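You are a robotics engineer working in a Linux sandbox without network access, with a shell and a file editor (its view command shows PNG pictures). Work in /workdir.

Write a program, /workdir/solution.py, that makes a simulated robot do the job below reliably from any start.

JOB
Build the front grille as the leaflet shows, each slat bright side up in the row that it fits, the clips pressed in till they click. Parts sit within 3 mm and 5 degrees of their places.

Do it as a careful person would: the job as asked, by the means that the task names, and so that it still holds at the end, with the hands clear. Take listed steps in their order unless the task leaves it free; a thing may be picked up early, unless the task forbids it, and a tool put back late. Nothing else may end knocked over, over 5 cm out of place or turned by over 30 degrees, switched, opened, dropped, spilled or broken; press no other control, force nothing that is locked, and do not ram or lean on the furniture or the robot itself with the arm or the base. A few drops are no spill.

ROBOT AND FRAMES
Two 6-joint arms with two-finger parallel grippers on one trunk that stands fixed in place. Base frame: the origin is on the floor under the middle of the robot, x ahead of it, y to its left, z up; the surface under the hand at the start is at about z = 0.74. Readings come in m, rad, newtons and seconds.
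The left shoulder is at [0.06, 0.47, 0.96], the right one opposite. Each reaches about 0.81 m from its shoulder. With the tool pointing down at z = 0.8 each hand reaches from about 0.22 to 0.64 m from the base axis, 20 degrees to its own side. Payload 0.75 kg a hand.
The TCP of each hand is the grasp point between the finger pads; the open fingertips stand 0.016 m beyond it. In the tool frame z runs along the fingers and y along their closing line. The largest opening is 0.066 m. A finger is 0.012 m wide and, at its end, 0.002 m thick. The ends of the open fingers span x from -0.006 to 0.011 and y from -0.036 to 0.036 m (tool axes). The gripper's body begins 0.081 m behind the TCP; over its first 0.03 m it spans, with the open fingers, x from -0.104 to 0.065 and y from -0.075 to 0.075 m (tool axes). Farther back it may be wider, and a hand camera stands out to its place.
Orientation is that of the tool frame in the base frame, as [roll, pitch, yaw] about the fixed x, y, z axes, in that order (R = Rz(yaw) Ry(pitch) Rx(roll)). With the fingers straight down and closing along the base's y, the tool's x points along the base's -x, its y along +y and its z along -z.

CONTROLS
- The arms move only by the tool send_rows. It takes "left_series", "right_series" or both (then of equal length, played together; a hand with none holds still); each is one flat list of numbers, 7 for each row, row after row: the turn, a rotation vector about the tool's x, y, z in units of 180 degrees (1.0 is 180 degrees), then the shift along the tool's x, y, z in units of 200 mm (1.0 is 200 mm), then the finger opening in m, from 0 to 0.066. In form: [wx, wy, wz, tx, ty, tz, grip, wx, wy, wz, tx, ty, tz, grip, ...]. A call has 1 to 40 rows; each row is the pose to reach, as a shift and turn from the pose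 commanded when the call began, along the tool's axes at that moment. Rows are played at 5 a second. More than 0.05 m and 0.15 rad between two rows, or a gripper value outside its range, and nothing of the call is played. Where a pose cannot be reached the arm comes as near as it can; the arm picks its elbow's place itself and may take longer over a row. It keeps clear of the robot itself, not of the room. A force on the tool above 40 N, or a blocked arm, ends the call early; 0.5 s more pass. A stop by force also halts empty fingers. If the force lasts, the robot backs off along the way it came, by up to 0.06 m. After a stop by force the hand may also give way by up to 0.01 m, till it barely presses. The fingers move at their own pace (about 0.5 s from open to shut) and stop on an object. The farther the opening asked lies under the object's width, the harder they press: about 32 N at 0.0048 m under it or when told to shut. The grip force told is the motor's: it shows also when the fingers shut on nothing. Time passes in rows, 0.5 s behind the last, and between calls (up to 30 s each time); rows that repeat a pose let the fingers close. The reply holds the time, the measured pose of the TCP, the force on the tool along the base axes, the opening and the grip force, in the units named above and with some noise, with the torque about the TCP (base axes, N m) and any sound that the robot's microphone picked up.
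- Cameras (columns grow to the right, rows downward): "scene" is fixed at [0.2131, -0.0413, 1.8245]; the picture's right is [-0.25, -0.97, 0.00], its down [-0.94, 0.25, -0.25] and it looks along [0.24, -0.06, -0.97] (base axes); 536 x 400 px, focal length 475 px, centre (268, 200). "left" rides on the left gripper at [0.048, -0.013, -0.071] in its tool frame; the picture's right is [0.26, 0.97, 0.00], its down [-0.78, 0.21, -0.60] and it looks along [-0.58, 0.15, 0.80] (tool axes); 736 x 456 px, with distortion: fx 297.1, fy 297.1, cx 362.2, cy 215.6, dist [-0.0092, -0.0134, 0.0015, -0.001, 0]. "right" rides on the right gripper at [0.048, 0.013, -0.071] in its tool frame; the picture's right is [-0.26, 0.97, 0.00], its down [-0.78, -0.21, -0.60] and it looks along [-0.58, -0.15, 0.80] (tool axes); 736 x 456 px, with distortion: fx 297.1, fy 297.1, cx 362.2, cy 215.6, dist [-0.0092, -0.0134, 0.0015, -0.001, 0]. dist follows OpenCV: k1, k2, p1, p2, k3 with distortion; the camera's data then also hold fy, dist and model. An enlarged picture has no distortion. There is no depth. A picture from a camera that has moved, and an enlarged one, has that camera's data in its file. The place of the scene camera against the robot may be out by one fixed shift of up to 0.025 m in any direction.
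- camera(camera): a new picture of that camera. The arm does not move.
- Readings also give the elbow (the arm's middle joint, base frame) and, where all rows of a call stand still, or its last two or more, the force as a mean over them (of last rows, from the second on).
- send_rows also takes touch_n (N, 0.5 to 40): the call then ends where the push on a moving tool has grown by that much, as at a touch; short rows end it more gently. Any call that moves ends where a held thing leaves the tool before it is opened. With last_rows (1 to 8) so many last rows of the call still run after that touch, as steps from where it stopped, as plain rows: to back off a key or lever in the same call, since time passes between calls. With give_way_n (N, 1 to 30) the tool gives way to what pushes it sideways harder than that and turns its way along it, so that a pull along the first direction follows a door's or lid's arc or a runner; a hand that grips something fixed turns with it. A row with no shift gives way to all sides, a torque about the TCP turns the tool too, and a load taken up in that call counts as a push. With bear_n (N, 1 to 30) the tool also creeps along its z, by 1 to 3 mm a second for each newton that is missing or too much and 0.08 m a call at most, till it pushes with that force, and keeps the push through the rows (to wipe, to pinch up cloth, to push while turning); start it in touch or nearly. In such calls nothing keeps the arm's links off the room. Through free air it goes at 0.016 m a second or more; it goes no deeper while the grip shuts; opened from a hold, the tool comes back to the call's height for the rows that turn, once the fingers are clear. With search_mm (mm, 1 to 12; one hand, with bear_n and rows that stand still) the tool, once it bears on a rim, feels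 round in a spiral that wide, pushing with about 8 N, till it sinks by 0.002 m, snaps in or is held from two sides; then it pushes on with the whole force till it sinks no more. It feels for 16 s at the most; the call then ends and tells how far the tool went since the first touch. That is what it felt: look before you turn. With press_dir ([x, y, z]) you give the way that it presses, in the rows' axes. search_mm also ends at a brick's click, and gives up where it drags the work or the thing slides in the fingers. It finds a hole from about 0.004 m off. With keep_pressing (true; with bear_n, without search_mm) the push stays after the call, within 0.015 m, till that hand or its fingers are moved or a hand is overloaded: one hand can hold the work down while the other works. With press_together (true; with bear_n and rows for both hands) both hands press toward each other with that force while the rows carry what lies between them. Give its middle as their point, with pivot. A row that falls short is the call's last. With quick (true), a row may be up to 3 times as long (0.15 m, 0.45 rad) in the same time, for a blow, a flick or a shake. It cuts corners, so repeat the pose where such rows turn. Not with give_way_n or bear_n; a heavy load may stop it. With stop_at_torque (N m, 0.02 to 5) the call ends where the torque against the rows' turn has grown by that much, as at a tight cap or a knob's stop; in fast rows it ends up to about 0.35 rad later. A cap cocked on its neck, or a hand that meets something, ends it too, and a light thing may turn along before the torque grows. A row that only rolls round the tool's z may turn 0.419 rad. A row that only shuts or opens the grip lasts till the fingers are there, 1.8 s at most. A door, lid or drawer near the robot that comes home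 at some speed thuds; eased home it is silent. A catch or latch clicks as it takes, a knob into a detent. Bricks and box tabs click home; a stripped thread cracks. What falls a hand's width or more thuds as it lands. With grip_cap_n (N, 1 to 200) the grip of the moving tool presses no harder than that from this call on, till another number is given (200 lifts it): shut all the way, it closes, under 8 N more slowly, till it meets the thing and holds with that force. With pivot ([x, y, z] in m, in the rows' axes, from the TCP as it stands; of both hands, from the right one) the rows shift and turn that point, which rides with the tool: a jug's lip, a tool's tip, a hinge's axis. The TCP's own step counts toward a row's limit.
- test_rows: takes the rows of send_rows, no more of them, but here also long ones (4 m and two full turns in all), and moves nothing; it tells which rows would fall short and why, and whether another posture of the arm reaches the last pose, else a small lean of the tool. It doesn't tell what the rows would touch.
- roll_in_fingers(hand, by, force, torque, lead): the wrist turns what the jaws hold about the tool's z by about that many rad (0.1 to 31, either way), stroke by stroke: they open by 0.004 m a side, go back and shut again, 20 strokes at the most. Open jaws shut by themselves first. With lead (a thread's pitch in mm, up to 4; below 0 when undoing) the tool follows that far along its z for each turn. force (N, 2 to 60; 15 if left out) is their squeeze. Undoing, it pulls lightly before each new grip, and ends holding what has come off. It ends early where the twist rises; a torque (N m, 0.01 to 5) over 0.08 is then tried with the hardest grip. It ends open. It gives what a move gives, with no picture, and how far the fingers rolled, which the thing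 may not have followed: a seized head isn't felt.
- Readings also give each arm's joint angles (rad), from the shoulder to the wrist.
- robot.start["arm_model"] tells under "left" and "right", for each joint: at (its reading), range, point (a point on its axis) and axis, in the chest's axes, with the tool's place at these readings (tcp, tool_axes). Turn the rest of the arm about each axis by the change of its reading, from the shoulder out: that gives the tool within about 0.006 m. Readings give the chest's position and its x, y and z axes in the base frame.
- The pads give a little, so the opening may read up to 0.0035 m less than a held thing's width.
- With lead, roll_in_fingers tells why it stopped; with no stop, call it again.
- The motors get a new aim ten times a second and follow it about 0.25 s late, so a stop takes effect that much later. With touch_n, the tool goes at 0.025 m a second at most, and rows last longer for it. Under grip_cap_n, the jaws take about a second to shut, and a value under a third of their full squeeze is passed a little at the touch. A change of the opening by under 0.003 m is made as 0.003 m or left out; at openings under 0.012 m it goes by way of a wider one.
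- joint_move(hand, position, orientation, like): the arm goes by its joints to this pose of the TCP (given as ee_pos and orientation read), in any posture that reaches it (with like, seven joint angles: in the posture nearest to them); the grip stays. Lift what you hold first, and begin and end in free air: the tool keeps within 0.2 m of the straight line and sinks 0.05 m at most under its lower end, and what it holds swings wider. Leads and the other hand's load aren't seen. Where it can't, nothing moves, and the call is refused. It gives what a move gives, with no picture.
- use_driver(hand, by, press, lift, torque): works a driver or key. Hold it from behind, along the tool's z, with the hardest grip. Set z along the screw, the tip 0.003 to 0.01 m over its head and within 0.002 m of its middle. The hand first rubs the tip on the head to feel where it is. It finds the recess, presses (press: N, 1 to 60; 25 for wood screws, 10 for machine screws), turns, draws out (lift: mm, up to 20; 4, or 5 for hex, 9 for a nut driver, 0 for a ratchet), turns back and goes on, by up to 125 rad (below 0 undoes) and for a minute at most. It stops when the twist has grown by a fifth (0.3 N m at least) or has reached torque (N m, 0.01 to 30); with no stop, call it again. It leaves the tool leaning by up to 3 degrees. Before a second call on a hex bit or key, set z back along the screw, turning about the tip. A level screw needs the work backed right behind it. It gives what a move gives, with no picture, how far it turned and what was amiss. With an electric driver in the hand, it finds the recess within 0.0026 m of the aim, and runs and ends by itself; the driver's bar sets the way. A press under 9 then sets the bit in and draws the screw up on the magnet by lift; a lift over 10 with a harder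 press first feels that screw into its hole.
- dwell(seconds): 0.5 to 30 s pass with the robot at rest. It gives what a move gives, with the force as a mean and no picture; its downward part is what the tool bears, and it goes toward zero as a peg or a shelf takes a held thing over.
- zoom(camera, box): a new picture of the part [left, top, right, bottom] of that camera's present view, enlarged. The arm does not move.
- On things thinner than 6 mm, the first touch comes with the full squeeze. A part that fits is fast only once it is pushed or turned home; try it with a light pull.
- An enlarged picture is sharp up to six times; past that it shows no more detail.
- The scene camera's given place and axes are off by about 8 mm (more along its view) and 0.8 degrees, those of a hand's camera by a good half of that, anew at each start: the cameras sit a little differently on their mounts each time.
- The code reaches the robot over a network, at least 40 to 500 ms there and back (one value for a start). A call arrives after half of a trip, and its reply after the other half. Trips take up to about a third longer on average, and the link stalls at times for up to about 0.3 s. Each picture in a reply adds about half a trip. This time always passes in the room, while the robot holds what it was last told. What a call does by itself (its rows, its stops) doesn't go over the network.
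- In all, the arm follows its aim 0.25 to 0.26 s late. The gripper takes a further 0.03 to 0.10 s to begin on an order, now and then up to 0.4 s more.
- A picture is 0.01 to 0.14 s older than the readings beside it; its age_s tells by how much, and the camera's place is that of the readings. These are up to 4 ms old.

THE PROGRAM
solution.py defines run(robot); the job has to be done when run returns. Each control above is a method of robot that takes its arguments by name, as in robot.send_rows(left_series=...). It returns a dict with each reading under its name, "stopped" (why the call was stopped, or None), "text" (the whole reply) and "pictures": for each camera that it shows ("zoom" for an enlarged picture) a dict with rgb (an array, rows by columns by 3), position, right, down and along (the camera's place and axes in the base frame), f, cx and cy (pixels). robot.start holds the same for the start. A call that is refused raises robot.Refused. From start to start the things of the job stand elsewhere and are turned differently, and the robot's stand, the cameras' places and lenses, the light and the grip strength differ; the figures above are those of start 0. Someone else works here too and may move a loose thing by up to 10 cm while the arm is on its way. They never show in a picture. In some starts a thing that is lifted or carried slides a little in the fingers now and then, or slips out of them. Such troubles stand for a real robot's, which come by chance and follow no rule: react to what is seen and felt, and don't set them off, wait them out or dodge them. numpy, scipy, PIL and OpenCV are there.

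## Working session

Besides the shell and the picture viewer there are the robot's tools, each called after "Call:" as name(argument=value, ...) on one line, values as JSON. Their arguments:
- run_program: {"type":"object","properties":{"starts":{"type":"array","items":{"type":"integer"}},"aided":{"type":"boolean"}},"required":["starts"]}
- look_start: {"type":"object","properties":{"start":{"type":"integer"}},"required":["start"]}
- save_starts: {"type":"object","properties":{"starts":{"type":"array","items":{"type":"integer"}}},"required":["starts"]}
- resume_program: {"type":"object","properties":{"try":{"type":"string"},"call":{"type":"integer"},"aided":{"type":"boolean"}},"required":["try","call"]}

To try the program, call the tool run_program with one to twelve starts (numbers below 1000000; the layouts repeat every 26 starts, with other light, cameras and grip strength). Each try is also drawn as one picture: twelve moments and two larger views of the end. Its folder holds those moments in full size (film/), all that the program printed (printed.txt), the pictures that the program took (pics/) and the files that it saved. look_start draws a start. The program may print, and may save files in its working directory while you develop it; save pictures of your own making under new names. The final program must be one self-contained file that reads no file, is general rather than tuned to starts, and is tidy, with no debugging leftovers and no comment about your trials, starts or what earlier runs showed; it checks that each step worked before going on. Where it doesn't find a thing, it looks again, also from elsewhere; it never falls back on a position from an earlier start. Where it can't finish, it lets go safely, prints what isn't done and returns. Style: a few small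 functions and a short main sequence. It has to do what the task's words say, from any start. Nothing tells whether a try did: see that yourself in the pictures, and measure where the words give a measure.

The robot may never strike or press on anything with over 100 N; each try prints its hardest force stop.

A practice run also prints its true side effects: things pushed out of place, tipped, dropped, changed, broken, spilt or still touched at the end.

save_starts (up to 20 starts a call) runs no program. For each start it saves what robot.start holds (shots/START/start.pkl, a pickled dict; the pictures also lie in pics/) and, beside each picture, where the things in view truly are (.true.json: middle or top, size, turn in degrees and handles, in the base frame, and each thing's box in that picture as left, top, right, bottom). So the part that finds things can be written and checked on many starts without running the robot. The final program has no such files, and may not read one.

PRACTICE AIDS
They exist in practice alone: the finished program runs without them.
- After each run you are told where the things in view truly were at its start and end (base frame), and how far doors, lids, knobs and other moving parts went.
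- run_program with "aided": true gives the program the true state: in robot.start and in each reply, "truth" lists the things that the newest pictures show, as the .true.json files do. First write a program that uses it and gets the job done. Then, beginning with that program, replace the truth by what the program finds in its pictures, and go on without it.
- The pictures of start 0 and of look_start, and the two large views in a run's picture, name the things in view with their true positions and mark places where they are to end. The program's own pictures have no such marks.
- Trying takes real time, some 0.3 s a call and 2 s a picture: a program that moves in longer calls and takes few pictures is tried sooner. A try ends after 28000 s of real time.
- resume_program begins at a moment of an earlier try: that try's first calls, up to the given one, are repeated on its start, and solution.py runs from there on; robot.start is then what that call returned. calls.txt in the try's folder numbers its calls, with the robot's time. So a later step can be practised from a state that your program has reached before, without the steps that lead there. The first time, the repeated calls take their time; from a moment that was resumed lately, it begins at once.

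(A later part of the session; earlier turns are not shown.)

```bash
    scores, clips = black(spots, 0.007), []
    while scores.max() > 0.6:
        head = spots.reshape(-1, 3)[scores.argmax()]
        guess, tilt = pose(head - 0.005 * Z), 0.01
        if head[2] < TABLE + 0.028:
            guesses = [pose(head) @ turned(Z, yaw) @ turned(Y, 80) @ pose(-0.005 * Z) for yaw in range(0, 360, 5)]
            shanks = np.array([apply(T, np.outer(np.linspace(-0.024, -0.004, 9), Z)) for T in guesses])
            guess, tilt = guesses[black(shanks, 0.002).mean(axis=1).argmax()], 0.15
        T, share = fit_outline(guess, views, clip_edges if tilt > 0.1 else lambda view, T: silhouette(view, T, CLIP_SOLIDS[:1]),
                               lambda view: view.rgb[..., 0], [0.003, 0.003, 0.003, tilt, tilt, 0], (8, 4, 3, 3), 0.0015)
        LOG('clip', round(scores.max(), 2), round(share, 2), mm(T[:3, 3] - [0, 0, TABLE]), T[:3, 2].round(2))
        if share > 0.5:
            clips.append(axes_along(T[:3, 3], -T[:3, 2]) @ turned(Y, -90) if tilt > 0.1 else pose(T[:3, 3]))
        scores[norm(spots[..., :2] - head[:2], axis=-1) < 0.016] = 0
    return sorted(clips, key=lambda T: norm(T[:2, 3] - near[:2]))
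E
cat > src/f_bench.py <<'E'
# ---------------------------------------------------------------- moving about

LIFT = 0.07
FRAME_BODY = Body([prism(FRAME_OUTLINE, 0, FRAME_HEIGHT)])
TABLE_TOP = Body([box([-1, -2, 0], [2, 2, TABLE])])
PLATFORM = Body([box([-1, -2, 0], [0.19, 2, 0.9])])
SLAT_GAZES = [pose(-0.055 * Y), pose(0.055 * Y)]
WIDE_GAZES = [pose(-0.04 * X) @ turned(Y, -8), pose(0.04 * X) @ turned(Y, 8)]
CLIP_GAZES = [turned([*way, 0], 15) for way in circle(1, 3)]


@functools.lru_cache(maxsize=None)
def hand_body(width):
    return Body(finger_solids(width) + [box([-0.104, -0.075, -0.2], [0.065, 0.075, -0.08]),
                                        box([0.028, -0.035, -0.08], [0.07, 0.035, -0.066])])


def carried(arm, T):
    """The hand at T and what it holds, each with its pose."""
    return [(hand_body(round(arm.width, 3)), T)] + ([(arm.load.body, T @ arm.held)] if arm.load else [])


def gaps(bodies, things):
    return np.array([min(gap(*body, *thing) for body in bodies) for thing in things])


class Bench:
    """Both arms, the cameras, and the things on the table, each a body with its pose."""

    def __init__(self, robot):
        self.robot, self.things = robot, {}
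        self.arms = [Arm(robot, side) for side in ("left", "right")]
        self.scene_pose = camera_pose(robot.start["pictures"]["scene"])
        self.frame = None
        for arm in self.arms:
            arm.jump(arm.parked)

    def other(self, arm):
        return self.arms[arm is self.arms[0]]

    def walls(self):
        """What a hand in transit has to keep clear of: everything low counts as a raised table."""
        leaflet = [self.things["leaflet"]] if "leaflet" in self.things else []
        return [(TABLE_TOP, pose(0.04 * Z)), (PLATFORM, np.eye(4))] + leaflet

    def travel(self, arm, q):
        """Takes the arm to q, by a higher and nearer way where the straight one is not free."""
        if arm.lost:
            arm.jump(arm.goal)
        things, ends = self.walls() + carried(self.other(arm), self.other(arm).tool()), [arm.tool(arm.goal), arm.tool(q)]
        needed = np.min([gaps(carried(arm, T), things) for T in ends], axis=0).clip(max=0.025) - 0.002
        best = -0.012, None
        for rise, back in ((0, 0), (0.04, 0.01), (0.08, 0.04), (0.14, 0.02), (0.06, 0.1), (0.14, 0.1), (0.2, 0.15)):
            vias = [arm.solve(pose(rise * Z + back * unit((arm.shoulder - T[:3, 3]) * [1, 1, 0])) @ T) for T in ends]
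            stops = [arm.goal] + [via for via in vias if via is not None and rise] + [q]
            path = [row for a, b in zip(stops, stops[1:]) for row in arm.swing(a, b)]
            spare = min((gaps(carried(arm, arm.tool(row)), things) - needed).min() for row in path)
            best = max(best, (spare, path), key=lambda option: option[0])
            if spare >= 0:
                break
        if rise: LOG('travel', arm.side, rise, back, round(best[0], 4))
        if best[1] is None:
            raise Trouble(f"there is no free way for the {arm.side} arm")
        if not arm.follow(best[1]):
            raise Trouble(f"the {arm.side} arm was stopped: {arm.reply['stopped']}")

    def park(self, *arms):
        for arm in arms:
            if norm(arm.goal - arm.parked) > 0.01:
                self.travel(arm, arm.parked)

    def look_at(self, point, spins, distance, shifts):
        """Views of a point from above, one for each shift of the gaze; the hand leans if it must."""
        arms = sorted((arm for arm in self.arms if not arm.load), key=lambda arm: norm(arm.shoulder - point))
        for lean, arm in itertools.product(np.arange(0, 0.8, 0.1), arms):
            tilt, options = lean * unit(np.cross(point - arm.shoulder, Z)), []
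            for spin in spins:
                gazes = [pose(point, tilt) @ pose(turn=spin * Z) @ shift @ pose(distance * Z) @ DOWN for shift in shifts]
                path = [arm.solve(gaze @ inv(GAZE) @ pose(-arm.mount[:3, 3])) for gaze in gazes]
                if all(q is not None for q in path):
                    options.append(path)
            for path in sorted(options, key=lambda path: abs(path[0][5] - arm.goal[5])):
                if gaps([(hand_body(OPEN), arm.tool(q)) for q in path], self.walls()).min() > 0.012:
                    return self.look_along(arm, path)
        LOG('cannot look at', point)
        return []

    def look_along(self, arm, path):
        self.park(self.other(arm))
        arm.grip, views = OPEN, []
        for q in path:
            self.travel(arm, q)
            arm.send([arm.aim])
            views.append(arm.look())
            views[-1].hide(views[-1].T @ inv(arm.mount), finger_solids(arm.width))
        return views

    def look_across(self, T, distance, shifts):
        """Views in which T's x axis runs across the picture."""
        return self.look_at(T[:3, 3], yaw_of(T) + np.array([1, -1]) * np.pi / 2, distance, shifts)

    def overview(self):
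        """The scene camera's whole view, put together from four enlarged quarters."""
        self.park(*self.arms)
        height, width = (size // 2 for size in self.robot.start["pictures"]["scene"]["rgb"].shape[:2])
        quarters = [self.robot.zoom(camera="scene", box=[x, y, x + width, y + height])["pictures"]["zoom"]
                    for y in (0, height) for x in (0, width)]
        a, b, c, d = (quarter["rgb"] for quarter in quarters)
        return View(dict(quarters[0], rgb=np.vstack([np.hstack([a, b]), np.hstack([c, d])])), self.scene_pose)

    def sightings(self):
        """The scene camera's view and then, for as long as more are asked for, the hands' views."""
        view = self.overview()
        self.note_things(view)
        for y in (None, 0, 0.15, -0.15, 0.3, -0.3, 0.45, -0.45, 0.6, -0.6):
            for view in [view] if y is None else self.look_across(pose([0.48, y, TABLE]), 0.33, [np.eye(4)]):
                view.hide(self.frame, FRAME_BODY.solids, 1)
                yield view

    def note_things(self, view):
        """Notes where the larger things stand that a hand may meet."""
        frame, share = spot_frame(view, [0.01, 0.01, 0, 0, 0, 0.05])
        if share > 0.5 and norm(step_to(self.frame, frame) * [1, 1, 0, 0, 0, 0.15]) > 0.005:
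            LOG('frame moved', mm(step_to(self.frame, frame)))
            self.frame = frame
        found = {"stand": (spot_stand(view), STAND_SOLIDS), "leaflet": (spot_leaflet(view), [LEAFLET_SOLID]),
                 "rest": (spot_rest(view), [prism(bar, 0, 0.012) for bar in REST_BARS])}
        LOG('things', round(share, 2), mm(step_to(self.frame, frame)[[0, 1, 5]]), {k: round(v[0][0], 2) for k, v in found.items()})
        self.things = {name: (Body(solids), T) for name, ((score, T), solids) in found.items() if score > 0.25}

    def set_up(self):
        """Ties the scene camera and both arms to the frame."""
        for _ in range(3):
            scene = self.overview()
            seen, _ = spot_frame(scene, [0.01, 0.01, 0.03, 0.01, 0.01, 0.05])
            self.frame = frame = pose([*seen[:2, 3], TABLE], yaw_of(seen) * Z)
            self.scene_pose = scene.T = frame @ inv(seen) @ scene.T
            self.note_things(scene)
            views = []
            for arm in self.arms:
                views.append(watch_honeycomb(arm, frame))
                self.park(arm)
            self.note_things(self.overview())
            if self.frame is frame and all(len(v) >= 7 and calibrate(arm, v, frame) for arm, v in zip(self.arms, views)):
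                for arm in self.arms:
                    find_fingers(arm)
                return
            self.arms = [Arm(self.robot, arm.side) for arm in self.arms]
            for arm in self.arms:
                arm.jump(arm.parked)
        raise Trouble("the arms could not be calibrated on the frame")
E
cat > src/g_plan.py <<'E'
# ---------------------------------------------------------------- planning grasps

TIP = np.array([0.0034, 0, 0.0157])
Grasp = collections.namedtuple("Grasp", "pose width cost")
Hold = collections.namedtuple("Hold", "arm grasp twin opening cost")


class Part:
    """A kind of part: its body, its grasps, and the turns after which it looks the same."""

    def __init__(self, solids, spins, entry, taps):
        self.body, self.grasps = Body(solids), []
        self.twins = [turned(Z, spin) for spin in spins]
        self.entry, self.taps = entry, np.insert(taps, 2, 0, axis=1) / 1000

    def add_grasps(self, spot, width, beyond, leans, cost):
        """Grasps that close along the spot's y axis, the fingertips reaching beyond it."""
        for lean in sorted({*leans, *np.negative(leans)}):
            self.grasps.append(Grasp(spot @ turned(Y, lean) @ DOWN @ pose(beyond * Z - TIP), width, cost))


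def slat_part(length):
    part = Part([box([-length / 2, -0.005, -0.008], [length / 2, 0.005, 0.008])], (0, 180), 0.016,
                [[0, 0], [2, 0], [-2, 0], [4.5, 0], [-4.5, 0], [0, 2], [0, -2], [7, 0], [-7, 0]])
    for x in (0, 0.035, -0.035, 0.07, -0.07):
        part.add_grasps(pose(x * X), 0.01, 0.005, (0, 12, 24, 33), 900 * x * x)
        for roll in (90, -90):
            part.add_grasps(pose(x * X) @ turned(X, roll), 0.016, 0.0028, (0, 12, 24), 900 * x * x)
    return part


def surround_part():
    part = Part([prism(rail, 0, SURROUND_HEIGHT) for rail in RAILS], (0,), 0.005,
                [[0, 0], *circle(1.8, 4), *circle(4, 6), [7, 0], [-7, 0]])
    for x, y, spin in itertools.product((0, 0.035, -0.035), (0.085, -0.085), (0, 180)):
        part.add_grasps(pose([x, y, 0.0095]) @ turned(Z, spin), 0.02, 0.0025, (0, 12, 24, 33), 4000 * x * x)
    return part


def clip_part():
    part = Part(CLIP_SOLIDS, range(0, 360, 15), 0.028, [[0, 0], *circle(2.8, 6), *circle(5.2, 10)])
    part.add_grasps(pose(0.005 * Z), 0.017, 0.003, (0, 12, 24, 33), 0)
    part.add_grasps(pose(0.005 * Z), 0.017, 0.004, (42, 53, 65, 77, 90, 103, 113), 1)
    part.add_grasps(pose(-0.013 * Z), 0.006, 0.0045, (77, 90, 103, 113), 0)
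    part.add_grasps(pose(-0.018 * Z), 0.006, 0.003, (60, 68), 2)
    return part


def tightness(least_gap):
    return (max(0, 0.004 - least_gap) / 0.0015) ** 2


def holds(arms, part, T, things, spares):
    """The best way for each arm to have each grasp on a part that lies at T."""
    found = []
    for arm, grasp in itertools.product(arms, part.grasps):
        options = []
        for twin in part.twins:
            tool = T @ twin @ grasp.pose
            ends = [arm.solve(raised(tool, height)) if tool[2, 2] < -0.7 else None for height in (-0.005, LIFT)]
            if all(q is not None for q in ends):
                strain = 8 * (1 + tool[2, 2]) + 5 * max(0, 0.9 - ends[1][2]) + 0.1 * ends[0][5] ** 2
                options.append((grasp.cost + strain, twin, tool))
        best = Hold(arm, grasp, None, None, 40)
        for cost, twin, tool in sorted(options, key=lambda option: option[0]):
            for spare in spares:
                extra, opening = 400 * (spares[0] - spare), round(grasp.width + spare, 3)
                if cost + extra < best.cost:
                    least = gaps([(hand_body(opening), tool)], things + [(TABLE_TOP, pose(-0.002 * Z))]).min()
                    best = min(best, Hold(arm, grasp, twin, opening, cost + extra + tightness(least)), key=lambda h: h.cost)
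        if best.twin is not None:
            found.append(best)
    return found


def meeting(bench, part, giver, taker):
    """Where one hand can pass the part to the other: the cost, the part's pose and the taker's twin."""
    options = []
    for twin in part.twins:
        a, b = giver.grasp.pose, twin @ taker.grasp.pose
        if -0.75 < a[:3, 2] @ b[:3, 2] < 0.6:
            options.append((2 * abs(a[:3, 1] @ b[:3, 1]), twin, b))
    best = 20, None, None
    for cost, twin, b in sorted(options, key=lambda option: option[0]):
        if cost >= best[0]:
            break
        cost += tightness(gap(hand_body(round(giver.grasp.width + 0.008, 3)), a,
                              hand_body(round(taker.grasp.width + 0.012, 3)), b) - 0.001)
        leftward = unit(b[:3, 2] - a[:3, 2]) * np.sign(giver.arm.shoulder[1])
        middle, up = pose((a[:3, 3] + b[:3, 3]) / 2), -unit(a[:3, 2] + b[:3, 2])
        middle[:3, :3] = np.c_[np.cross(leftward, up), leftward, up]
        for pitch, roll, x, y in itertools.product((-15, -45), (0, 20, -20), (0.42, 0.48), (0, 0.08, -0.08)):
            T = pose([x, y, TABLE + 0.18]) @ turned(Y, pitch) @ turned(X, roll) @ inv(middle)
            tools = [(arm, T @ tool @ pose(-back * Z)) for arm, tool in ((giver.arm, a), (taker.arm, b)) for back in (0, 0.06)]
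            if cost < best[0] and all(arm.solve(tool) is not None for arm, tool in tools):
                if gaps([(part.body, T)] + [(hand_body(0.03), tool) for _, tool in tools], bench.walls()).min() > 0.02:
                    best = cost, T, twin
    return best


def plan(bench, part, takes, puts, chance):
    """The cheapest chain of holds that leads from a take to a put, and the meetings between them."""
    chains = [[take, put] for take in takes for put in puts if take.arm is not put.arm or take.grasp is put.grasp]
    chains += [[take, Hold(bench.other(take.arm), grasp, None, None, grasp.cost), put]
               for take in takes for put in puts if take.arm is put.arm for grasp in part.grasps]
    luck = {id(hold): chance() for hold in takes + puts}
    passes = [[(a, b) for a, b in zip(chain, chain[1:]) if a.arm is not b.arm] for chain in chains]
    costs = [sum(hold.cost + luck.get(id(hold), 0) for hold in chain) + 8 * len(pairs) for chain, pairs in zip(chains, passes)]
    best, known = (np.inf, None, None), {}
    for k in np.argsort(costs):
        cost, meetings = costs[k], []
        if cost + 1 >= best[0] or len(known) > 400:
            break
        for a, b in passes[k]:
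            key = a.arm, id(a.grasp), id(b.grasp)
            if key not in known:
                known[key] = meeting(bench, part, a, b)
            extra, T, twin = known[key]
            if T is None:
                break
            cost += extra
            meetings.append((T, b._replace(twin=twin)))
        else:
            best = min(best, (cost, chains[k], meetings), key=lambda option: option[0])
    return best
E
cat > src/h_hands.py <<'E'
# ---------------------------------------------------------------- handling parts

def close_on(arm, part, T, grasp):
    """Shuts the fingers on the part at T; the pads centre it, the rest stays as it was."""
    arm.set_grip(0)
    shift = step_to(inv(grasp.pose), inv(arm.tool()) @ T)
    LOG('closed', arm.side, mm(arm.width), mm(grasp.width), mm(shift))
    if not -0.0035 < arm.width - grasp.width < 0.002:
        arm.set_grip(min(OPEN, max(arm.width, grasp.width) + 0.008))
        return False
    arm.load, arm.held, arm.grasp = part, stepped(inv(grasp.pose), shift * [1, 0, 1, 0, 1, 0]), grasp
    return True


def let_go(arm):
    arm.load = None
    arm.set_grip(arm.grasp.width + 0.009)


def check_grip(arm):
    if arm.width < arm.grasp.width - 0.0035:
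        arm.load = None
        raise Trouble("the part slipped out of the fingers")


def pick(bench, part, T, take):
    arm, tool = take.arm, T @ take.twin @ take.grasp.pose
    bench.park(bench.other(arm))
    bench.travel(arm, arm.solve(raised(tool, LIFT)))
    arm.set_grip(take.opening)
    arm.settle(raised(tool, 0.022), tool)
    arm.slide(tool, 0.005)
    held = arm.make_good() < 0.004 and close_on(arm, part, T @ take.twin, take.grasp)
    arm.slide(raised(tool, LIFT), 0.008)
    if not held:
        raise Trouble("the fingers did not get hold of the part")
    check_grip(arm)
    return arm


def hand_over(bench, giver, T, hold):
    part, taker = giver.load, hold.arm
    bench.park(taker)
    bench.travel(giver, giver.solve(T @ inv(giver.held)))
    giver.send([giver.aim] * 2)
    check_grip(giver)
    tool = giver.tool() @ giver.held @ hold.twin @ hold.grasp.pose
    taker.set_grip(hold.grasp.width + 0.012)
    bench.travel(taker, taker.solve(tool @ pose(-0.06 * Z)))
    taker.settle(tool @ pose(-0.022 * Z), tool)
    taker.slide(tool, 0.005)
    missing, before = taker.make_good(), giver.tool()
    giver.take(taker.reply)
    LOG('giver moved', mm(step_to(before, giver.tool())))
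    held = missing < 0.004 and close_on(taker, part, giver.tool() @ giver.held @ hold.twin, hold.grasp)
    leaver = giver if held else taker
    if held:
        let_go(giver)
    leaver.slide(leaver.tool(leaver.goal) @ pose(-0.05 * Z), 0.008)
    bench.park(leaver)
    if not held:
        raise Trouble("the other hand did not get hold of the part")
    return taker


def insert(bench, arm, T):
    """Lowers the held part to T, trying beside it if it lands on an edge; lets go once it is in."""
    def lowered(height, short):
        arm.slide(raised(tool, height), 0.004)
        check_grip(arm)
        LOG('lowered', mm(height), mm(apply(inv(T), (arm.tool() @ arm.held)[:3, 3])), arm.reply[arm.side + '_wrist_force'])
        return arm.tool()[2, 3] - tool[2, 3] < short

    part = arm.load
    bench.travel(arm, arm.solve(raised(T @ inv(arm.held), LIFT)))
    check_grip(arm)
    for tap in part.taps:
        tool = T @ pose(tap) @ inv(arm.held)
        arm.settle(raised(tool, part.entry + 0.006), tool)
        if lowered(part.entry - 0.011, part.entry - 0.002) and lowered(-0.006, 0.004):
            let_go(arm)
            break
    arm.slide(raised(tool, LIFT), 0.008)
    if arm.load:
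        raise Trouble("the part does not go into its place")


def carry(bench, part, T, things, chain, meetings, target):
    arm = pick(bench, part, T, chain[0])
    for place, hold in meetings:
        arm = hand_over(bench, arm, place, hold)
    insert(bench, arm, target @ chain[-1].twin)


def set_down(bench, arm):
    """Lays what the hand holds on the nearest bare spot of the table."""
    things = [*bench.things.values(), (FRAME_BODY, bench.frame), (PLATFORM, np.eye(4))]
    spots = grid([0.36, -0.64], [0.62, 0.66], TABLE, 0.04).reshape(-1, 3)
    lean = np.degrees(np.arctan2(arm.held[2, 0], abs(arm.held[0, 0]) + 1e-9)) * np.sign(arm.held[0, 0])
    for spot in spots[np.argsort(norm(spots - arm.tool()[:3, 3], axis=1))]:
        for yaw in range(0, 360, 30):
            tool = pose(spot) @ turned(Z, yaw) @ DOWN @ turned(Y, np.clip(lean, -33, 33))
            tool = raised(tool, TABLE + 0.001 - min(apply(T, body.points)[:, 2].min() for body, T in carried(arm, tool)))
            above = arm.solve(raised(tool, LIFT))
            if above is not None and arm.solve(tool) is not None and gaps(carried(arm, tool), things).min() > 0.03:
                bench.travel(arm, above)
                arm.slide(tool, 0.008)
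                let_go(arm)
                arm.slide(raised(tool, LIFT), 0.008)
                return
    raise Trouble("there is no bare spot to lay the part on")


def press(bench, T):
    """Presses the head of the clip at T with shut fingertips; tells whether it clicked."""
    finger = Part(CLIP_SOLIDS, range(0, 360, 15), 0, [[0, 0]])
    finger.add_grasps(pose(0.01 * Z), 0, 0, (0, 12, 24, 33), 0)
    hold = min(holds(bench.arms, finger, T, [], [0]), key=lambda hold: hold.cost)
    arm, tool = hold.arm, T @ hold.twin @ hold.grasp.pose
    bench.park(bench.other(arm))
    bench.travel(arm, arm.solve(raised(tool, 0.04)))
    arm.set_grip(0)
    arm.settle(raised(tool, 0.012), tool)
    clicks = arm.clicks
    for depth in np.arange(0.006, 0.06, 0.004):
        arm.slide(raised(tool, -depth), 0.004)
        sunk, force = tool[2, 3] - arm.tool()[2, 3], arm.reply[arm.side + "_wrist_force"]
        LOG('press', mm(depth), mm(step_to(tool, arm.tool())[:3]), force, arm.clicks)
        if arm.clicks > clicks or arm.lost or norm(force) > 34 or sunk > 0.005:
            break
    arm.slide(raised(tool, LIFT), 0.008)
    return arm.clicks > clicks
E
cat > src/i_job.py <<'E'
# ---------------------------------------------------------------- the job

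DECK = 0.024
HOLES = [[0.1517, 0.085], [-0.1517, 0.085], [0.1143, -0.085], [-0.1143, -0.085]]


def move_part(bench, part, T, things, targets, chance):
    """Takes the part at T to whichever target is the easiest; returns that target's index."""
    fixed = [*bench.things.values(), (PLATFORM, np.eye(4))]
    takes = holds(bench.arms, part, T, fixed + things, [0.012, 0.007])
    plans = [plan(bench, part, takes, holds(bench.arms, part, target, fixed + things[:1], [0.009]), chance) for target in targets]
    index = int(np.argmin([cost for cost, _, _ in plans]))
    cost, chain, meetings = plans[index]
    if chain is None:
        raise Trouble("no grasp leads from where the part lies to its place")
    LOG('plan', round(cost, 1), [(h.arm.side, mm(apply(h.grasp.pose, TIP)), round(np.degrees(np.arccos(-h.grasp.pose[2, 2]))), round(h.cost, 1), h.opening) for h in chain], len(meetings))
    carry(bench, part, T, things, chain, meetings, targets[index])
    return index


def find_slat(bench, length):
    """The pose of the slat of this length, and the other slats near it."""
    for view in bench.sightings():
        for guess, _ in sorted(spot_slats(view), key=lambda slat: abs(slat[1] - length)):
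            views = bench.look_across(guess, 0.25, SLAT_GAZES) if guess[1, 3] > bench.frame[1, 3] - 0.2 else []
            for view in views:
                view.hide(bench.frame, FRAME_BODY.solids, 1)
            near = [T for view in views[:1] for T, _ in spot_slats(view, guess[:2, 3] + [[-0.25], [0.25]])]
            slats = [measure_slat(views, T) or (raised(T, -0.004), 0.3) for T in near if abs(apply(inv(guess), T[:3, 3])[1]) < 0.06]
            for T, found in slats:
                if found == length:
                    return T, [(slat_part(other).body, S) for S, other in slats if S is not T]
    raise Trouble("the slat is nowhere to be seen")


def measure_frame(bench, views):
    frame, share = fit_outline(bench.frame, views, frame_edges, lambda view: view.light, [0.004, 0.004, 0, 0, 0, 0.02], (9, 4, 3, 3))
    LOG('frame', round(share, 2), mm(step_to(bench.frame, frame)[[0, 1, 5]]))
    if share > 0.5 and norm(step_to(bench.frame, frame) * [1, 1, 0, 0, 0, 0.15]) > 0.001:
        bench.frame = frame


def fit_slat(bench, row, chance):
    length, seat = SLAT_LENGTHS[row], pose([0, 0.054 - 0.027 * row, 0.016])
    T, neighbours = find_slat(bench, length)
    move_part(bench, slat_part(length), T, [(Body([prism(FRAME_OUTLINE, 0, 0.008)]), bench.frame)] + neighbours, [bench.frame @ seat], chance)
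    views = bench.look_across(bench.frame @ seat, 0.27, SLAT_GAZES)
    measure_frame(bench, views)
    found = measure_slat(views, raised(bench.frame @ seat, 0.008))
    LOG('SEATED', found and mm(step_to(seat, inv(bench.frame) @ found[0])))


def fit_surround(bench, chance):
    for view in bench.sightings():
        score, guess = spot_surround(view)
        views = bench.look_across(guess, 0.27, WIDE_GAZES) if score > 0.3 else []
        if views:
            T, share = fit_outline(guess, views, surround_edges, lambda view: view.warmth, [0.01, 0.01, 0.003, 0.01, 0.01, 0.05], (14, 6, 3, 3))
            LOG('surround', round(score, 2), round(share, 2), mm(step_to(guess, T)))
            if share > 0.6:
                break
    else:
        raise Trouble("the surround is nowhere to be seen")
    move_part(bench, surround_part(), T, [(Body([prism(FRAME_OUTLINE, 0, 0.024)]), bench.frame)], [raised(bench.frame, DECK)], chance)
    views = bench.look_across(raised(bench.frame, DECK), 0.27, WIDE_GAZES)
    T, share = fit_outline(raised(bench.frame, DECK), views, surround_edges, lambda view: -view.light, [0.004, 0.004, 0.004, 0.02, 0.02, 0.02], (9, 4, 3, 3))
    measure_frame(bench, views)
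    LOG('SEATED', round(share, 2), mm(step_to(pose(DECK * Z), inv(bench.frame) @ T)))


def look_for_clips(bench, place):
    views = bench.look_at(np.r_[place[:2], TABLE + 0.02], np.arange(8) * np.pi / 4, 0.17, CLIP_GAZES)
    for view in views:
        view.hide(bench.frame, [prism(FRAME_OUTLINE, 0, 0.029), prism(SURROUND_OUTER, 0, 0.05)], 1)
    return measure_clips(views, place) if views else []


def fit_clip(bench, holes, chance):
    for view in bench.sightings():
        view.hide(bench.frame, [prism(SURROUND_OUTER, 0, 0.05)], 1)
        clips = next(filter(None, (look_for_clips(bench, place) for place in spot_clips(view))), None)
        if clips:
            break
    else:
        raise Trouble("no clip is to be seen")
    part = clip_part()
    targets = [bench.frame @ pose([*hole, DECK + SURROUND_HEIGHT + 0.001]) for hole in holes]
    grille = Body([prism(FRAME_OUTLINE, 0, 0.029), prism(SURROUND_OUTER, 0, 0.036)]), bench.frame
    clicks = sum(arm.clicks for arm in bench.arms)
    index = move_part(bench, part, clips[0], [grille] + [(part.body, T) for T in clips[1:]], targets, chance)
    del holes[index]
    LOG('CLICK', sum(arm.clicks for arm in bench.arms) > clicks or press(bench, targets[index]))


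def attempt(bench, name, step):
    """Repeats a step, with more and more chance in its plan, till it has worked."""
    rng = np.random.default_rng(0)
    for count in range(4):
        try:
            LOG('=====', name, count)
            return step(lambda: rng.uniform(0, 3 * count))
        except Trouble as trouble:
            print(f"{name}: {trouble}")
            LOG('TROUBLE', trouble)
            for arm in bench.arms:
                if arm.load:
                    arm.send([arm.aim])
                    try:
                        check_grip(arm)
                    except Trouble:
                        continue
                    set_down(bench, arm)
    raise Trouble(f"{name} is not in place")


def build(robot):
    bench = Bench(robot)
    bench.set_up()
    SAVE(bench)
    for row in range(5):
        attempt(bench, f"slat {row + 1}", functools.partial(fit_slat, bench, row))
    attempt(bench, "the surround", functools.partial(fit_surround, bench))
    holes = list(HOLES)
    while holes:
        attempt(bench, f"clip {5 - len(holes)}", functools.partial(fit_clip, bench, holes))
    bench.park(*bench.arms)
E
cat > src/x_full.py <<'E'
OUT = {}
def SAVE(b): OUT['cal'] = {a.side: dict(base=a.base, offsets=a.offsets, mount=a.mount, tip=a.tip) for a in b.arms}; OUT['frame'] = b.frame; OUT['scene'] = b.scene_pose
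def run(robot):
    robot = Tap(robot)
    try: build(robot)
    except Trouble as t: print('NOT DONE', t)
    except Exception:
        import traceback; t = traceback.format_exc(); LOG(t); print(t[-250:])
    finally:
        OUT['log'] = robot.log; pickle.dump(OUT, open('out.pkl', 'wb'))
E
./mk.sh full; cd dev; cat > s9.py <<'E'
from lib import *
def tp(t): return pose(t['centre'])@turned(Z,t['yaw'])
ims=[]
for s in range(24):
    o=survey(s); p=stitched(o); v=View(p,camera_pose(p)); t0=time.time()
    seen,sh=spot_frame(v,[0.01,0.01,0.03,0.01,0.01,0.05]); fr=pose([*seen[:2,3],TABLE],yaw_of(seen)*Z); v.T=fr@inv(seen)@v.T
    th={t['name']:t for t in things(s)}
    W=fr@inv(raised(tp(th['grille frame']),-0.015))
    e=lambda r,n: '%.2f %s'%(r[0],((step_to(W@tp(th[n]),r[1])[[0,1,5]]*[1e3,1e3,57.3]+90)%180-90).round().astype(int) if n in th else '')
    st,re,le,su=spot_stand(v),spot_rest(v),spot_leaflet(v),spot_surround(v)
    v.hide(fr,FRAME_BODY.solids,1); m=spot_clips(v); cl=[apply(W,t['centre']) for t in things(s) if t['name']=='push clip']
    print(s,'%.2f'%sh,'st',e(st,'clip stand'),'rest',e(re,'slat rest'),'sur',e(su,'grille surround'),'leaf %.2f'%le[0],''.join('*' if min(norm(c[:2]-T[:2]) for c in cl)<0.04 else '-' for T in m),len(spot_slats(v)))
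    im=draw(v,le[1],lambda v,T:silhouette(v,T,[LEAFLET_SOLID])); ims.append(im)
mont(ims[:12],4,'m',0.33,g=1)
E
python3 s9.py
```

```text
0 1.00 st 0.87 [1 0 0] rest 0.25 [-2  0  0] sur 0.82 [ 2 -1 -1] leaf 0.45 *-***- 7
1 1.00 st 0.84 [1 0 0] rest 0.38 [2 1 0] sur 0.81 [0 1 1] leaf 0.52 **-**- 7
2 1.00 st 0.77 [1 2 0] rest 0.26 [-1 21 -1] sur 0.83 [ 6  1 -1] leaf 0.49 ***--- 5
3 1.00 st 0.78  rest 0.27 [ 0 -1  0] sur 0.69 [-2  2 -1] leaf 0.51 --*--- 7
4 1.00 st 0.86 [ 1 -1 -1] rest 0.37 [2 2 1] sur 0.82 [0 1 0] leaf 0.52 ****-- 7
5 1.00 st 0.85 [1 1 1] rest 0.26 [-2 -1  0] sur 0.85 [0 1 0] leaf 0.54 ****-- 7
6 1.00 st 0.83 [ 1 -2  0] rest 0.20 [ 2 -2  1] sur 0.75 [-3  3 -1] leaf 0.51 -**--- 7
7 1.00 st 0.84 [1 0 0] rest 0.30 [-1  2  1] sur 0.78 [ 1  0 -1] leaf 0.51 ***-*- 7
8 0.98 st 0.71 [ 0 -1  0] rest 0.26 [ 3 -2  1] sur 0.75 [-2 -3  0] leaf 0.52 **---- 6
9 1.00 st 0.84 [1 0 0] rest 0.39 [ 1 -1  0] sur 0.83 [ 0  1 -1] leaf 0.51 ****-- 7
10 1.00 st 0.86 [1 1 0] rest 0.38 [-3  1  0] sur 0.84 [1 2 1] leaf 0.51 ****-- 7
11 1.00 st 0.78 [ 3 -1  1] rest 0.26 [-3 -2 -2] sur 0.62 [2 1 1] leaf 0.52 -***-- 7
12 1.00 st 0.87 [0 0 0] rest 0.31 [-3  1 -1] sur 0.78 [ 0 -2  0] leaf 0.49 ***-*- 7
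13 1.00 st 0.85 [ 1 -1  0] rest 0.25 [2 0 0] sur 0.80 [-2  0  0] leaf 0.51 ***--* 7
14 1.00 st 0.87 [ 2 -2  0] rest 0.33 [ 1  1 -1] sur 0.81 [-3 -1 -2] leaf 0.50 ***--* 8
15 1.00 st 0.86 [1 1 0] rest 0.32 [-2  0  2] sur 0.83 [ 0  1 -1] leaf 0.49 ****-- 7
16 1.00 st 0.83 [ 0 -2  0] rest 0.38 [-1  0 -1] sur 0.81 [-2 -2 -1] leaf 0.51 **-*-* 7
17 1.00 st 0.88 [ 2 -1  0] rest 0.37 [2 2 0] sur 0.82 [ 0 -2 -1] leaf 0.52 ***-*- 7
18 1.00 st 0.83 [2 0 0] rest 0.37 [-1 -2 -1] sur 0.78 [4 3 1] leaf 0.46 **-**- 7
19 1.00 st 0.87 [ 1 -2  0] rest 0.27 [  1 -16  -2] sur 0.81 [-3  1  0] leaf 0.50 ***--* 7
20 1.00 st 0.84 [-1 -3  0] rest 0.34 [ 2  0 -1] sur 0.84 [-4  1 -1] leaf 0.51 *-***- 7
21 1.00 st 0.84 [1 0 0] rest 0.29 [0 0 0] sur 0.81 [2 1 1] leaf 0.43 ****-- 7
22 1.00 st 0.85  rest 0.31 [-3  2 -1] sur 0.82 [1 1 0] leaf 0.50 ---*-- 7
23 0.98 st 0.91 [ 0 -1  0] rest 0.38 [-2  1  0] sur 0.80 [1 0 0] leaf 0.51 ***-*- 7
```

```bash
cd /workdir && ls && wc -l src/* && cat mk.sh && cat src/a_geometry.py src/b_view.py
```

```text
dev
mk.sh
pics
runs
shots
solution.py
src
start0
tmp
  126 src/a_geometry.py
  167 src/b_view.py
  182 src/c_arm.py
  173 src/d_calibrate.py
  141 src/e_parts.py
  151 src/f_bench.py
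  125 src/g_plan.py
  132 src/h_hands.py
  126 src/i_job.py
   25 src/x_dev.py
   10 src/x_full.py
   11 src/x_scene.py
   52 src/x_slat.py
   69 src/x_sur.py
   34 src/x_survey.py
 1524 total
#!/bin/bash
cd /workdir/src; cat [a-w]_*.py x_dev.py x_$1.py > ../solution.py; python3 -c "import ast;ast.parse(open('../solution.py').read())"
"""Builds the front grille: five slats, the surround and four push clips.

The arms calibrate themselves on the frame's honeycomb. Parts are found with the scene
camera, measured with the hand cameras, and looked at again after every step.
Poses are 4x4 matrices; lengths are in metres.
"""
import collections
import functools
import itertools

import cv2
import numpy as np
from numpy.linalg import inv, norm
from scipy.optimize import least_squares
from scipy.spatial import ConvexHull, cKDTree
from scipy.spatial.transform import Rotation

TABLE = 0.74
X, Y, Z = np.eye(3)


class Trouble(Exception):
    """A step did not go as planned."""


# ---------------------------------------------------------------- geometry

def pose(position=(0, 0, 0), turn=(0, 0, 0)):
    T = np.eye(4)
    T[:3, :3] = cv2.Rodrigues(np.array(turn, float))[0]
    T[:3, 3] = position
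    return T


def turned(axis, degrees):
    return pose(turn=np.multiply(axis, np.radians(degrees)))


def turn_of(T):
    return cv2.Rodrigues(np.ascontiguousarray(T[:3, :3]))[0].ravel()


def apply(T, points):
    return np.asarray(points) @ T[:3, :3].T + T[:3, 3]


def stepped(T, step):
    """T shifted by step[:3] and turned about its own origin by step[3:], in world axes."""
    return pose(T[:3, 3] + step[:3], step[3:]) @ pose(-T[:3, 3]) @ T


def step_to(A, B):
    return np.r_[B[:3, 3] - A[:3, 3], turn_of(B @ inv(A))]


def raised(T, height):
    return pose(height * Z) @ T


def unit(vector):
    return vector / norm(vector, axis=-1, keepdims=True)


def axes_along(position, way):
    """The pose whose x axis points that way and whose y axis is level."""
    T, level = pose(position), unit(np.cross(Z, way))
    T[:3, :3] = np.c_[unit(way), level, np.cross(unit(way), level)]
    return T


def yaw_of(T):
    return np.arctan2(T[1, 0], T[0, 0])


def prism(corners, low, high):
    return np.array([[x, y, z] for z in (low, high) for x, y in corners])


def rectangle(half_x, half_y):
    return np.array([[1, 1], [-1, 1], [-1, -1], [1, -1]]) * [half_x, half_y]


def box(low, high):
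    return np.array(list(itertools.product(*zip(low, high))), float)


def circle(radius, count=16):
    angles = np.arange(count) * 2 * np.pi / count
    return radius * np.c_[np.cos(angles), np.sin(angles)]


def along(starts, ends, spacing):
    """Evenly spaced points on segments, and each point's direction."""
    points, ways = [], []
    for a, b in zip(starts, ends):
        count = max(1, round(norm(b - a) / spacing))
        points.append(a + np.outer((np.arange(count) + 0.5) / count, b - a))
        ways.append(np.tile(unit(b - a), (count, 1)))
    return np.vstack(points), np.vstack(ways)




class Body:
    """Convex solids, each given by its corners."""

    def __init__(self, solids):
        self.solids = solids
        hulls = [ConvexHull(corners) for corners in solids]
        self.planes = [np.unique(hull.equations.round(7), axis=0) for hull in hulls]
        shares = np.linspace(0, 1, 9)[:, None]
        self.points = np.vstack([hull.points[a] + shares * (hull.points[b] - hull.points[a]) for hull in hulls
                                 for face in hull.simplices for a, b in zip(face, np.roll(face, 1))])
        self.points = np.unique(self.points.round(6), axis=0)
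        self.middle = (self.points.min(axis=0) + self.points.max(axis=0)) / 2
        self.radius = norm(self.points - self.middle, axis=1).max()

    def distance(self, points):
        return min((planes[:, :3] @ points.T + planes[:, 3:]).max(axis=0).min() for planes in self.planes)


def gap(a, A, b, B):
    """How far the body a at the pose A is from b at B; below zero where they overlap."""
    T = inv(B) @ A
    apart = norm(apply(T, a.middle) - b.middle) - a.radius - b.radius
    return apart if apart > 0.03 else min(b.distance(apply(T, a.points)), a.distance(apply(inv(T), b.points)))
# ---------------------------------------------------------------- pictures

AREA = np.array([[0.2, -0.8], [0.8, 0.8]])


def camera_pose(picture):
    u, _, v = np.linalg.svd(np.c_[picture["right"], picture["down"], picture["along"]])
    T = pose(picture["position"])
    T[:3, :3] = u @ v
    return T


class View:
    """A picture with the corrected pose of its camera."""

    def __init__(self, picture, T):
        self.T, self.f = T, picture["f"]
        self.centre = np.array([picture["cx"], picture["cy"]]) - 0.5
        self.dist = picture.get("dist", np.zeros(5))
        self.rgb = cv2.GaussianBlur(picture["rgb"].astype(np.float32), (0, 0), 0.6)
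        self.light = self.rgb.mean(axis=2)
        self.warmth = self.rgb[..., 0] - self.rgb[..., 2]

    def project(self, points):
        x, y, z = np.moveaxis(apply(inv(self.T), points), -1, 0)
        z = np.maximum(z, 1e-6)
        x, y = x / z, y / z
        k1, k2, p1, p2, _ = self.dist
        r2 = np.minimum(x * x + y * y, 3)
        k = 1 + k1 * r2 + k2 * r2 * r2
        bent = [x * k + 2 * p1 * x * y + p2 * (r2 + 2 * x * x),
                y * k + 2 * p2 * x * y + p1 * (r2 + 2 * y * y)]
        return np.stack(bent, axis=-1) * self.f + self.centre

    def sample(self, image, pixels):
        """The image at a two-dimensional array of pixels; NaN outside the picture."""
        pixels = np.clip(pixels, -9, 9999).astype(np.float32)
        return cv2.remap(image, pixels, None, cv2.INTER_LINEAR, borderValue=(np.nan,) * 3)

    def hide(self, T, solids, margin=5):
        """Blanks out what lies behind convex solids."""
        mask = np.zeros(self.light.shape, np.uint8)
        for corners in solids:
            points, _ = along(*silhouette(self, T, [corners]), 0.002)
            points = apply(T, points)
            pixels = self.project(points[apply(inv(self.T), points)[:, 2] > 0.004])
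            if len(pixels):
                cv2.fillConvexPoly(mask, cv2.convexHull(np.int32(pixels)), 1)
        mask = cv2.dilate(mask, np.ones((2 * margin + 1,) * 2)) > 0
        self.rgb[mask] = self.light[mask] = self.warmth[mask] = np.nan


def usual(view, image):
    """The image's value on the bare table."""
    top = view.sample(np.dstack([image, view.warmth / (view.light + 20)]), view.project(grid(*AREA, TABLE, 0.005)))
    return np.median(top[..., 0][top[..., 1] > 0.12])


def greyness(view):
    """One on metal, paper and black plastic; zero on the table."""
    return np.nan_to_num(np.clip(1.5 - 2 * view.warmth / usual(view, view.warmth), 0, 1))


def blackness(view):
    return np.clip(2.5 - 4 * view.rgb[..., 0] / usual(view, view.rgb[..., 0]), 0, 1)


def yellowness(view):
    return np.nan_to_num(view.warmth / (view.rgb[..., 0] + 20))


def narrow(view, image, width):
    """The image without the things in it that are wider than width."""
    radius = int(width / 2 * view.f / (view.T[2, 3] - TABLE) * abs(view.T[2, 2]))
    return cv2.morphologyEx(image, cv2.MORPH_TOPHAT, np.ones((2 * radius + 1,) * 2))


def grid(low, high, height, cell):
    xs, ys = np.meshgrid(np.arange(low[0], high[0], cell), np.arange(low[1], high[1], cell))
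    return np.dstack([xs, ys, np.full(xs.shape, height)])


def silhouette(view, T, solids):
    """The outlines of convex solids as segments that have the outside on their left."""
    starts, ends = [], []
    for corners in solids:
        seen = apply(inv(view.T) @ T, corners)
        flat = (seen[:, :2] / np.maximum(seen[:, 2:], 0.005)).astype(np.float32)
        hull = cv2.convexHull(flat, returnPoints=False).ravel()
        starts += list(corners[hull])
        ends += list(corners[np.roll(hull, -1)])
    return starts, ends


def find_edges(view, image, points, ways, reach):
    """Where the image rises most steeply outward, near each point of an outline."""
    pixels = view.project(points)
    ahead = unit(view.project(points + 1e-4 * ways) - pixels + 1e-9)
    outward = ahead[:, ::-1] * [1, -1]
    offsets = np.arange(-reach - 1, reach + 1.1, 0.5)
    lines = pixels[:, None] + offsets[:, None] * outward[:, None]
    profile = sum(view.sample(image, lines + k * ahead[:, None]) for k in (-1, 0, 1)) / 3
    rise = np.nan_to_num(profile[:, 4:] - profile[:, :-4])
    peak = np.clip(rise.argmax(axis=1), 1, rise.shape[1] - 2)
    before, best, after = (rise[np.arange(len(peak)), peak + k] for k in (-1, 0, 1))
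    fine = np.clip(0.25 * (after - before) / np.maximum(2 * best - before - after, 1e-6), -0.5, 0.5)
    return pixels + (offsets[peak + 2] + fine)[:, None] * outward, outward, best


def fit_outline(T, views, outline, image_of, spread, reaches, spacing=0.004):
    """Refines the pose T until outline(view, T) lies on the edges in the pictures.

    spread is the uncertainty of T in its own axes. Returns the pose and the share of the
    visible outline that is borne out.
    """
    step, spread = np.zeros(6), np.asarray(spread, float) + 1e-9
    images = [image_of(view) for view in views]

    def at(step):
        return T @ pose(step[:3] * spread[:3], step[3:] * spread[3:])

    def misses(step):
        return np.concatenate([((view.project(apply(at(step), points)) - found) * outward).sum(axis=1)
                               for view, points, found, outward in matches])

    for reach in reaches:
        matches, visible, now = [], 0, at(step)
        for view, image in zip(views, images):
            points, ways = along(*outline(view, now), spacing)
            seen = np.isfinite(view.sample(image, view.project(apply(now, points))[None])[0])
            found, outward, rise = find_edges(view, image, apply(now, points), ways @ now[:3, :3].T, reach)
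            good = seen & (rise > max(4, 0.35 * np.percentile(rise, 90)))
            matches.append((view, points[good], found[good], outward[good]))
            visible += seen.sum()
        step = least_squares(lambda s: np.r_[misses(s), s], step, loss="cauchy",
                             f_scale=max(0.7, reach / 5)).x
    return at(step), (np.abs(misses(step)) < 1.2).sum() / max(visible, 12)


def best_matches(view, image, area, height, cell, polygons, yaws, margin):
    """The flat poses at which a shape stands out from its surroundings, with scores, best first."""
    def stamp(canvas, T, corner):
        corners = [np.int32(16 * (p @ T[:2, :2].T + T[:2, 3] - corner) / cell) for p in polygons]
        for polygon in corners:
            cv2.fillPoly(canvas, [polygon], 1, shift=4)
        return canvas, cv2.dilate(canvas, np.ones((2 * round(margin / cell) + 1,) * 2))

    top = np.nan_to_num(view.sample(image, view.project(grid(*area, height, cell))))
    radius = int((max(norm(p, axis=1).max() for p in polygons) + margin) / cell) + 2
    best, best_yaw = np.full(top.shape, -1.0), np.zeros(top.shape)
    for yaw in yaws:
        shape, wider = stamp(np.zeros((2 * radius + 1,) * 2, np.uint8), turned(Z, yaw), -radius * cell)
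        kernel = shape / shape.sum() - (wider - shape) / (wider - shape).sum()
        score = cv2.filter2D(top, -1, kernel, borderType=cv2.BORDER_CONSTANT)
        best_yaw[score > best], best = yaw, np.maximum(best, score)
    while True:
        row, column = np.unravel_index(best.argmax(), best.shape)
        T = pose([*(area[0] + cell * np.array([column, row])), height]) @ turned(Z, best_yaw[row, column])
        yield best[row, column], T
        best[stamp(np.zeros(top.shape, np.uint8), T, area[0])[1] > 0] = best[row, column] = -1


def triangulate(views, points):
    """The point nearest to the rays from each view through its point."""
    rays = [unit(point - view.T[:3, 3]) for view, point in zip(views, points)]
    across = [np.eye(3) - np.outer(ray, ray) for ray in rays]
    return np.linalg.solve(sum(across), sum(A @ point for A, point in zip(across, points)))
```

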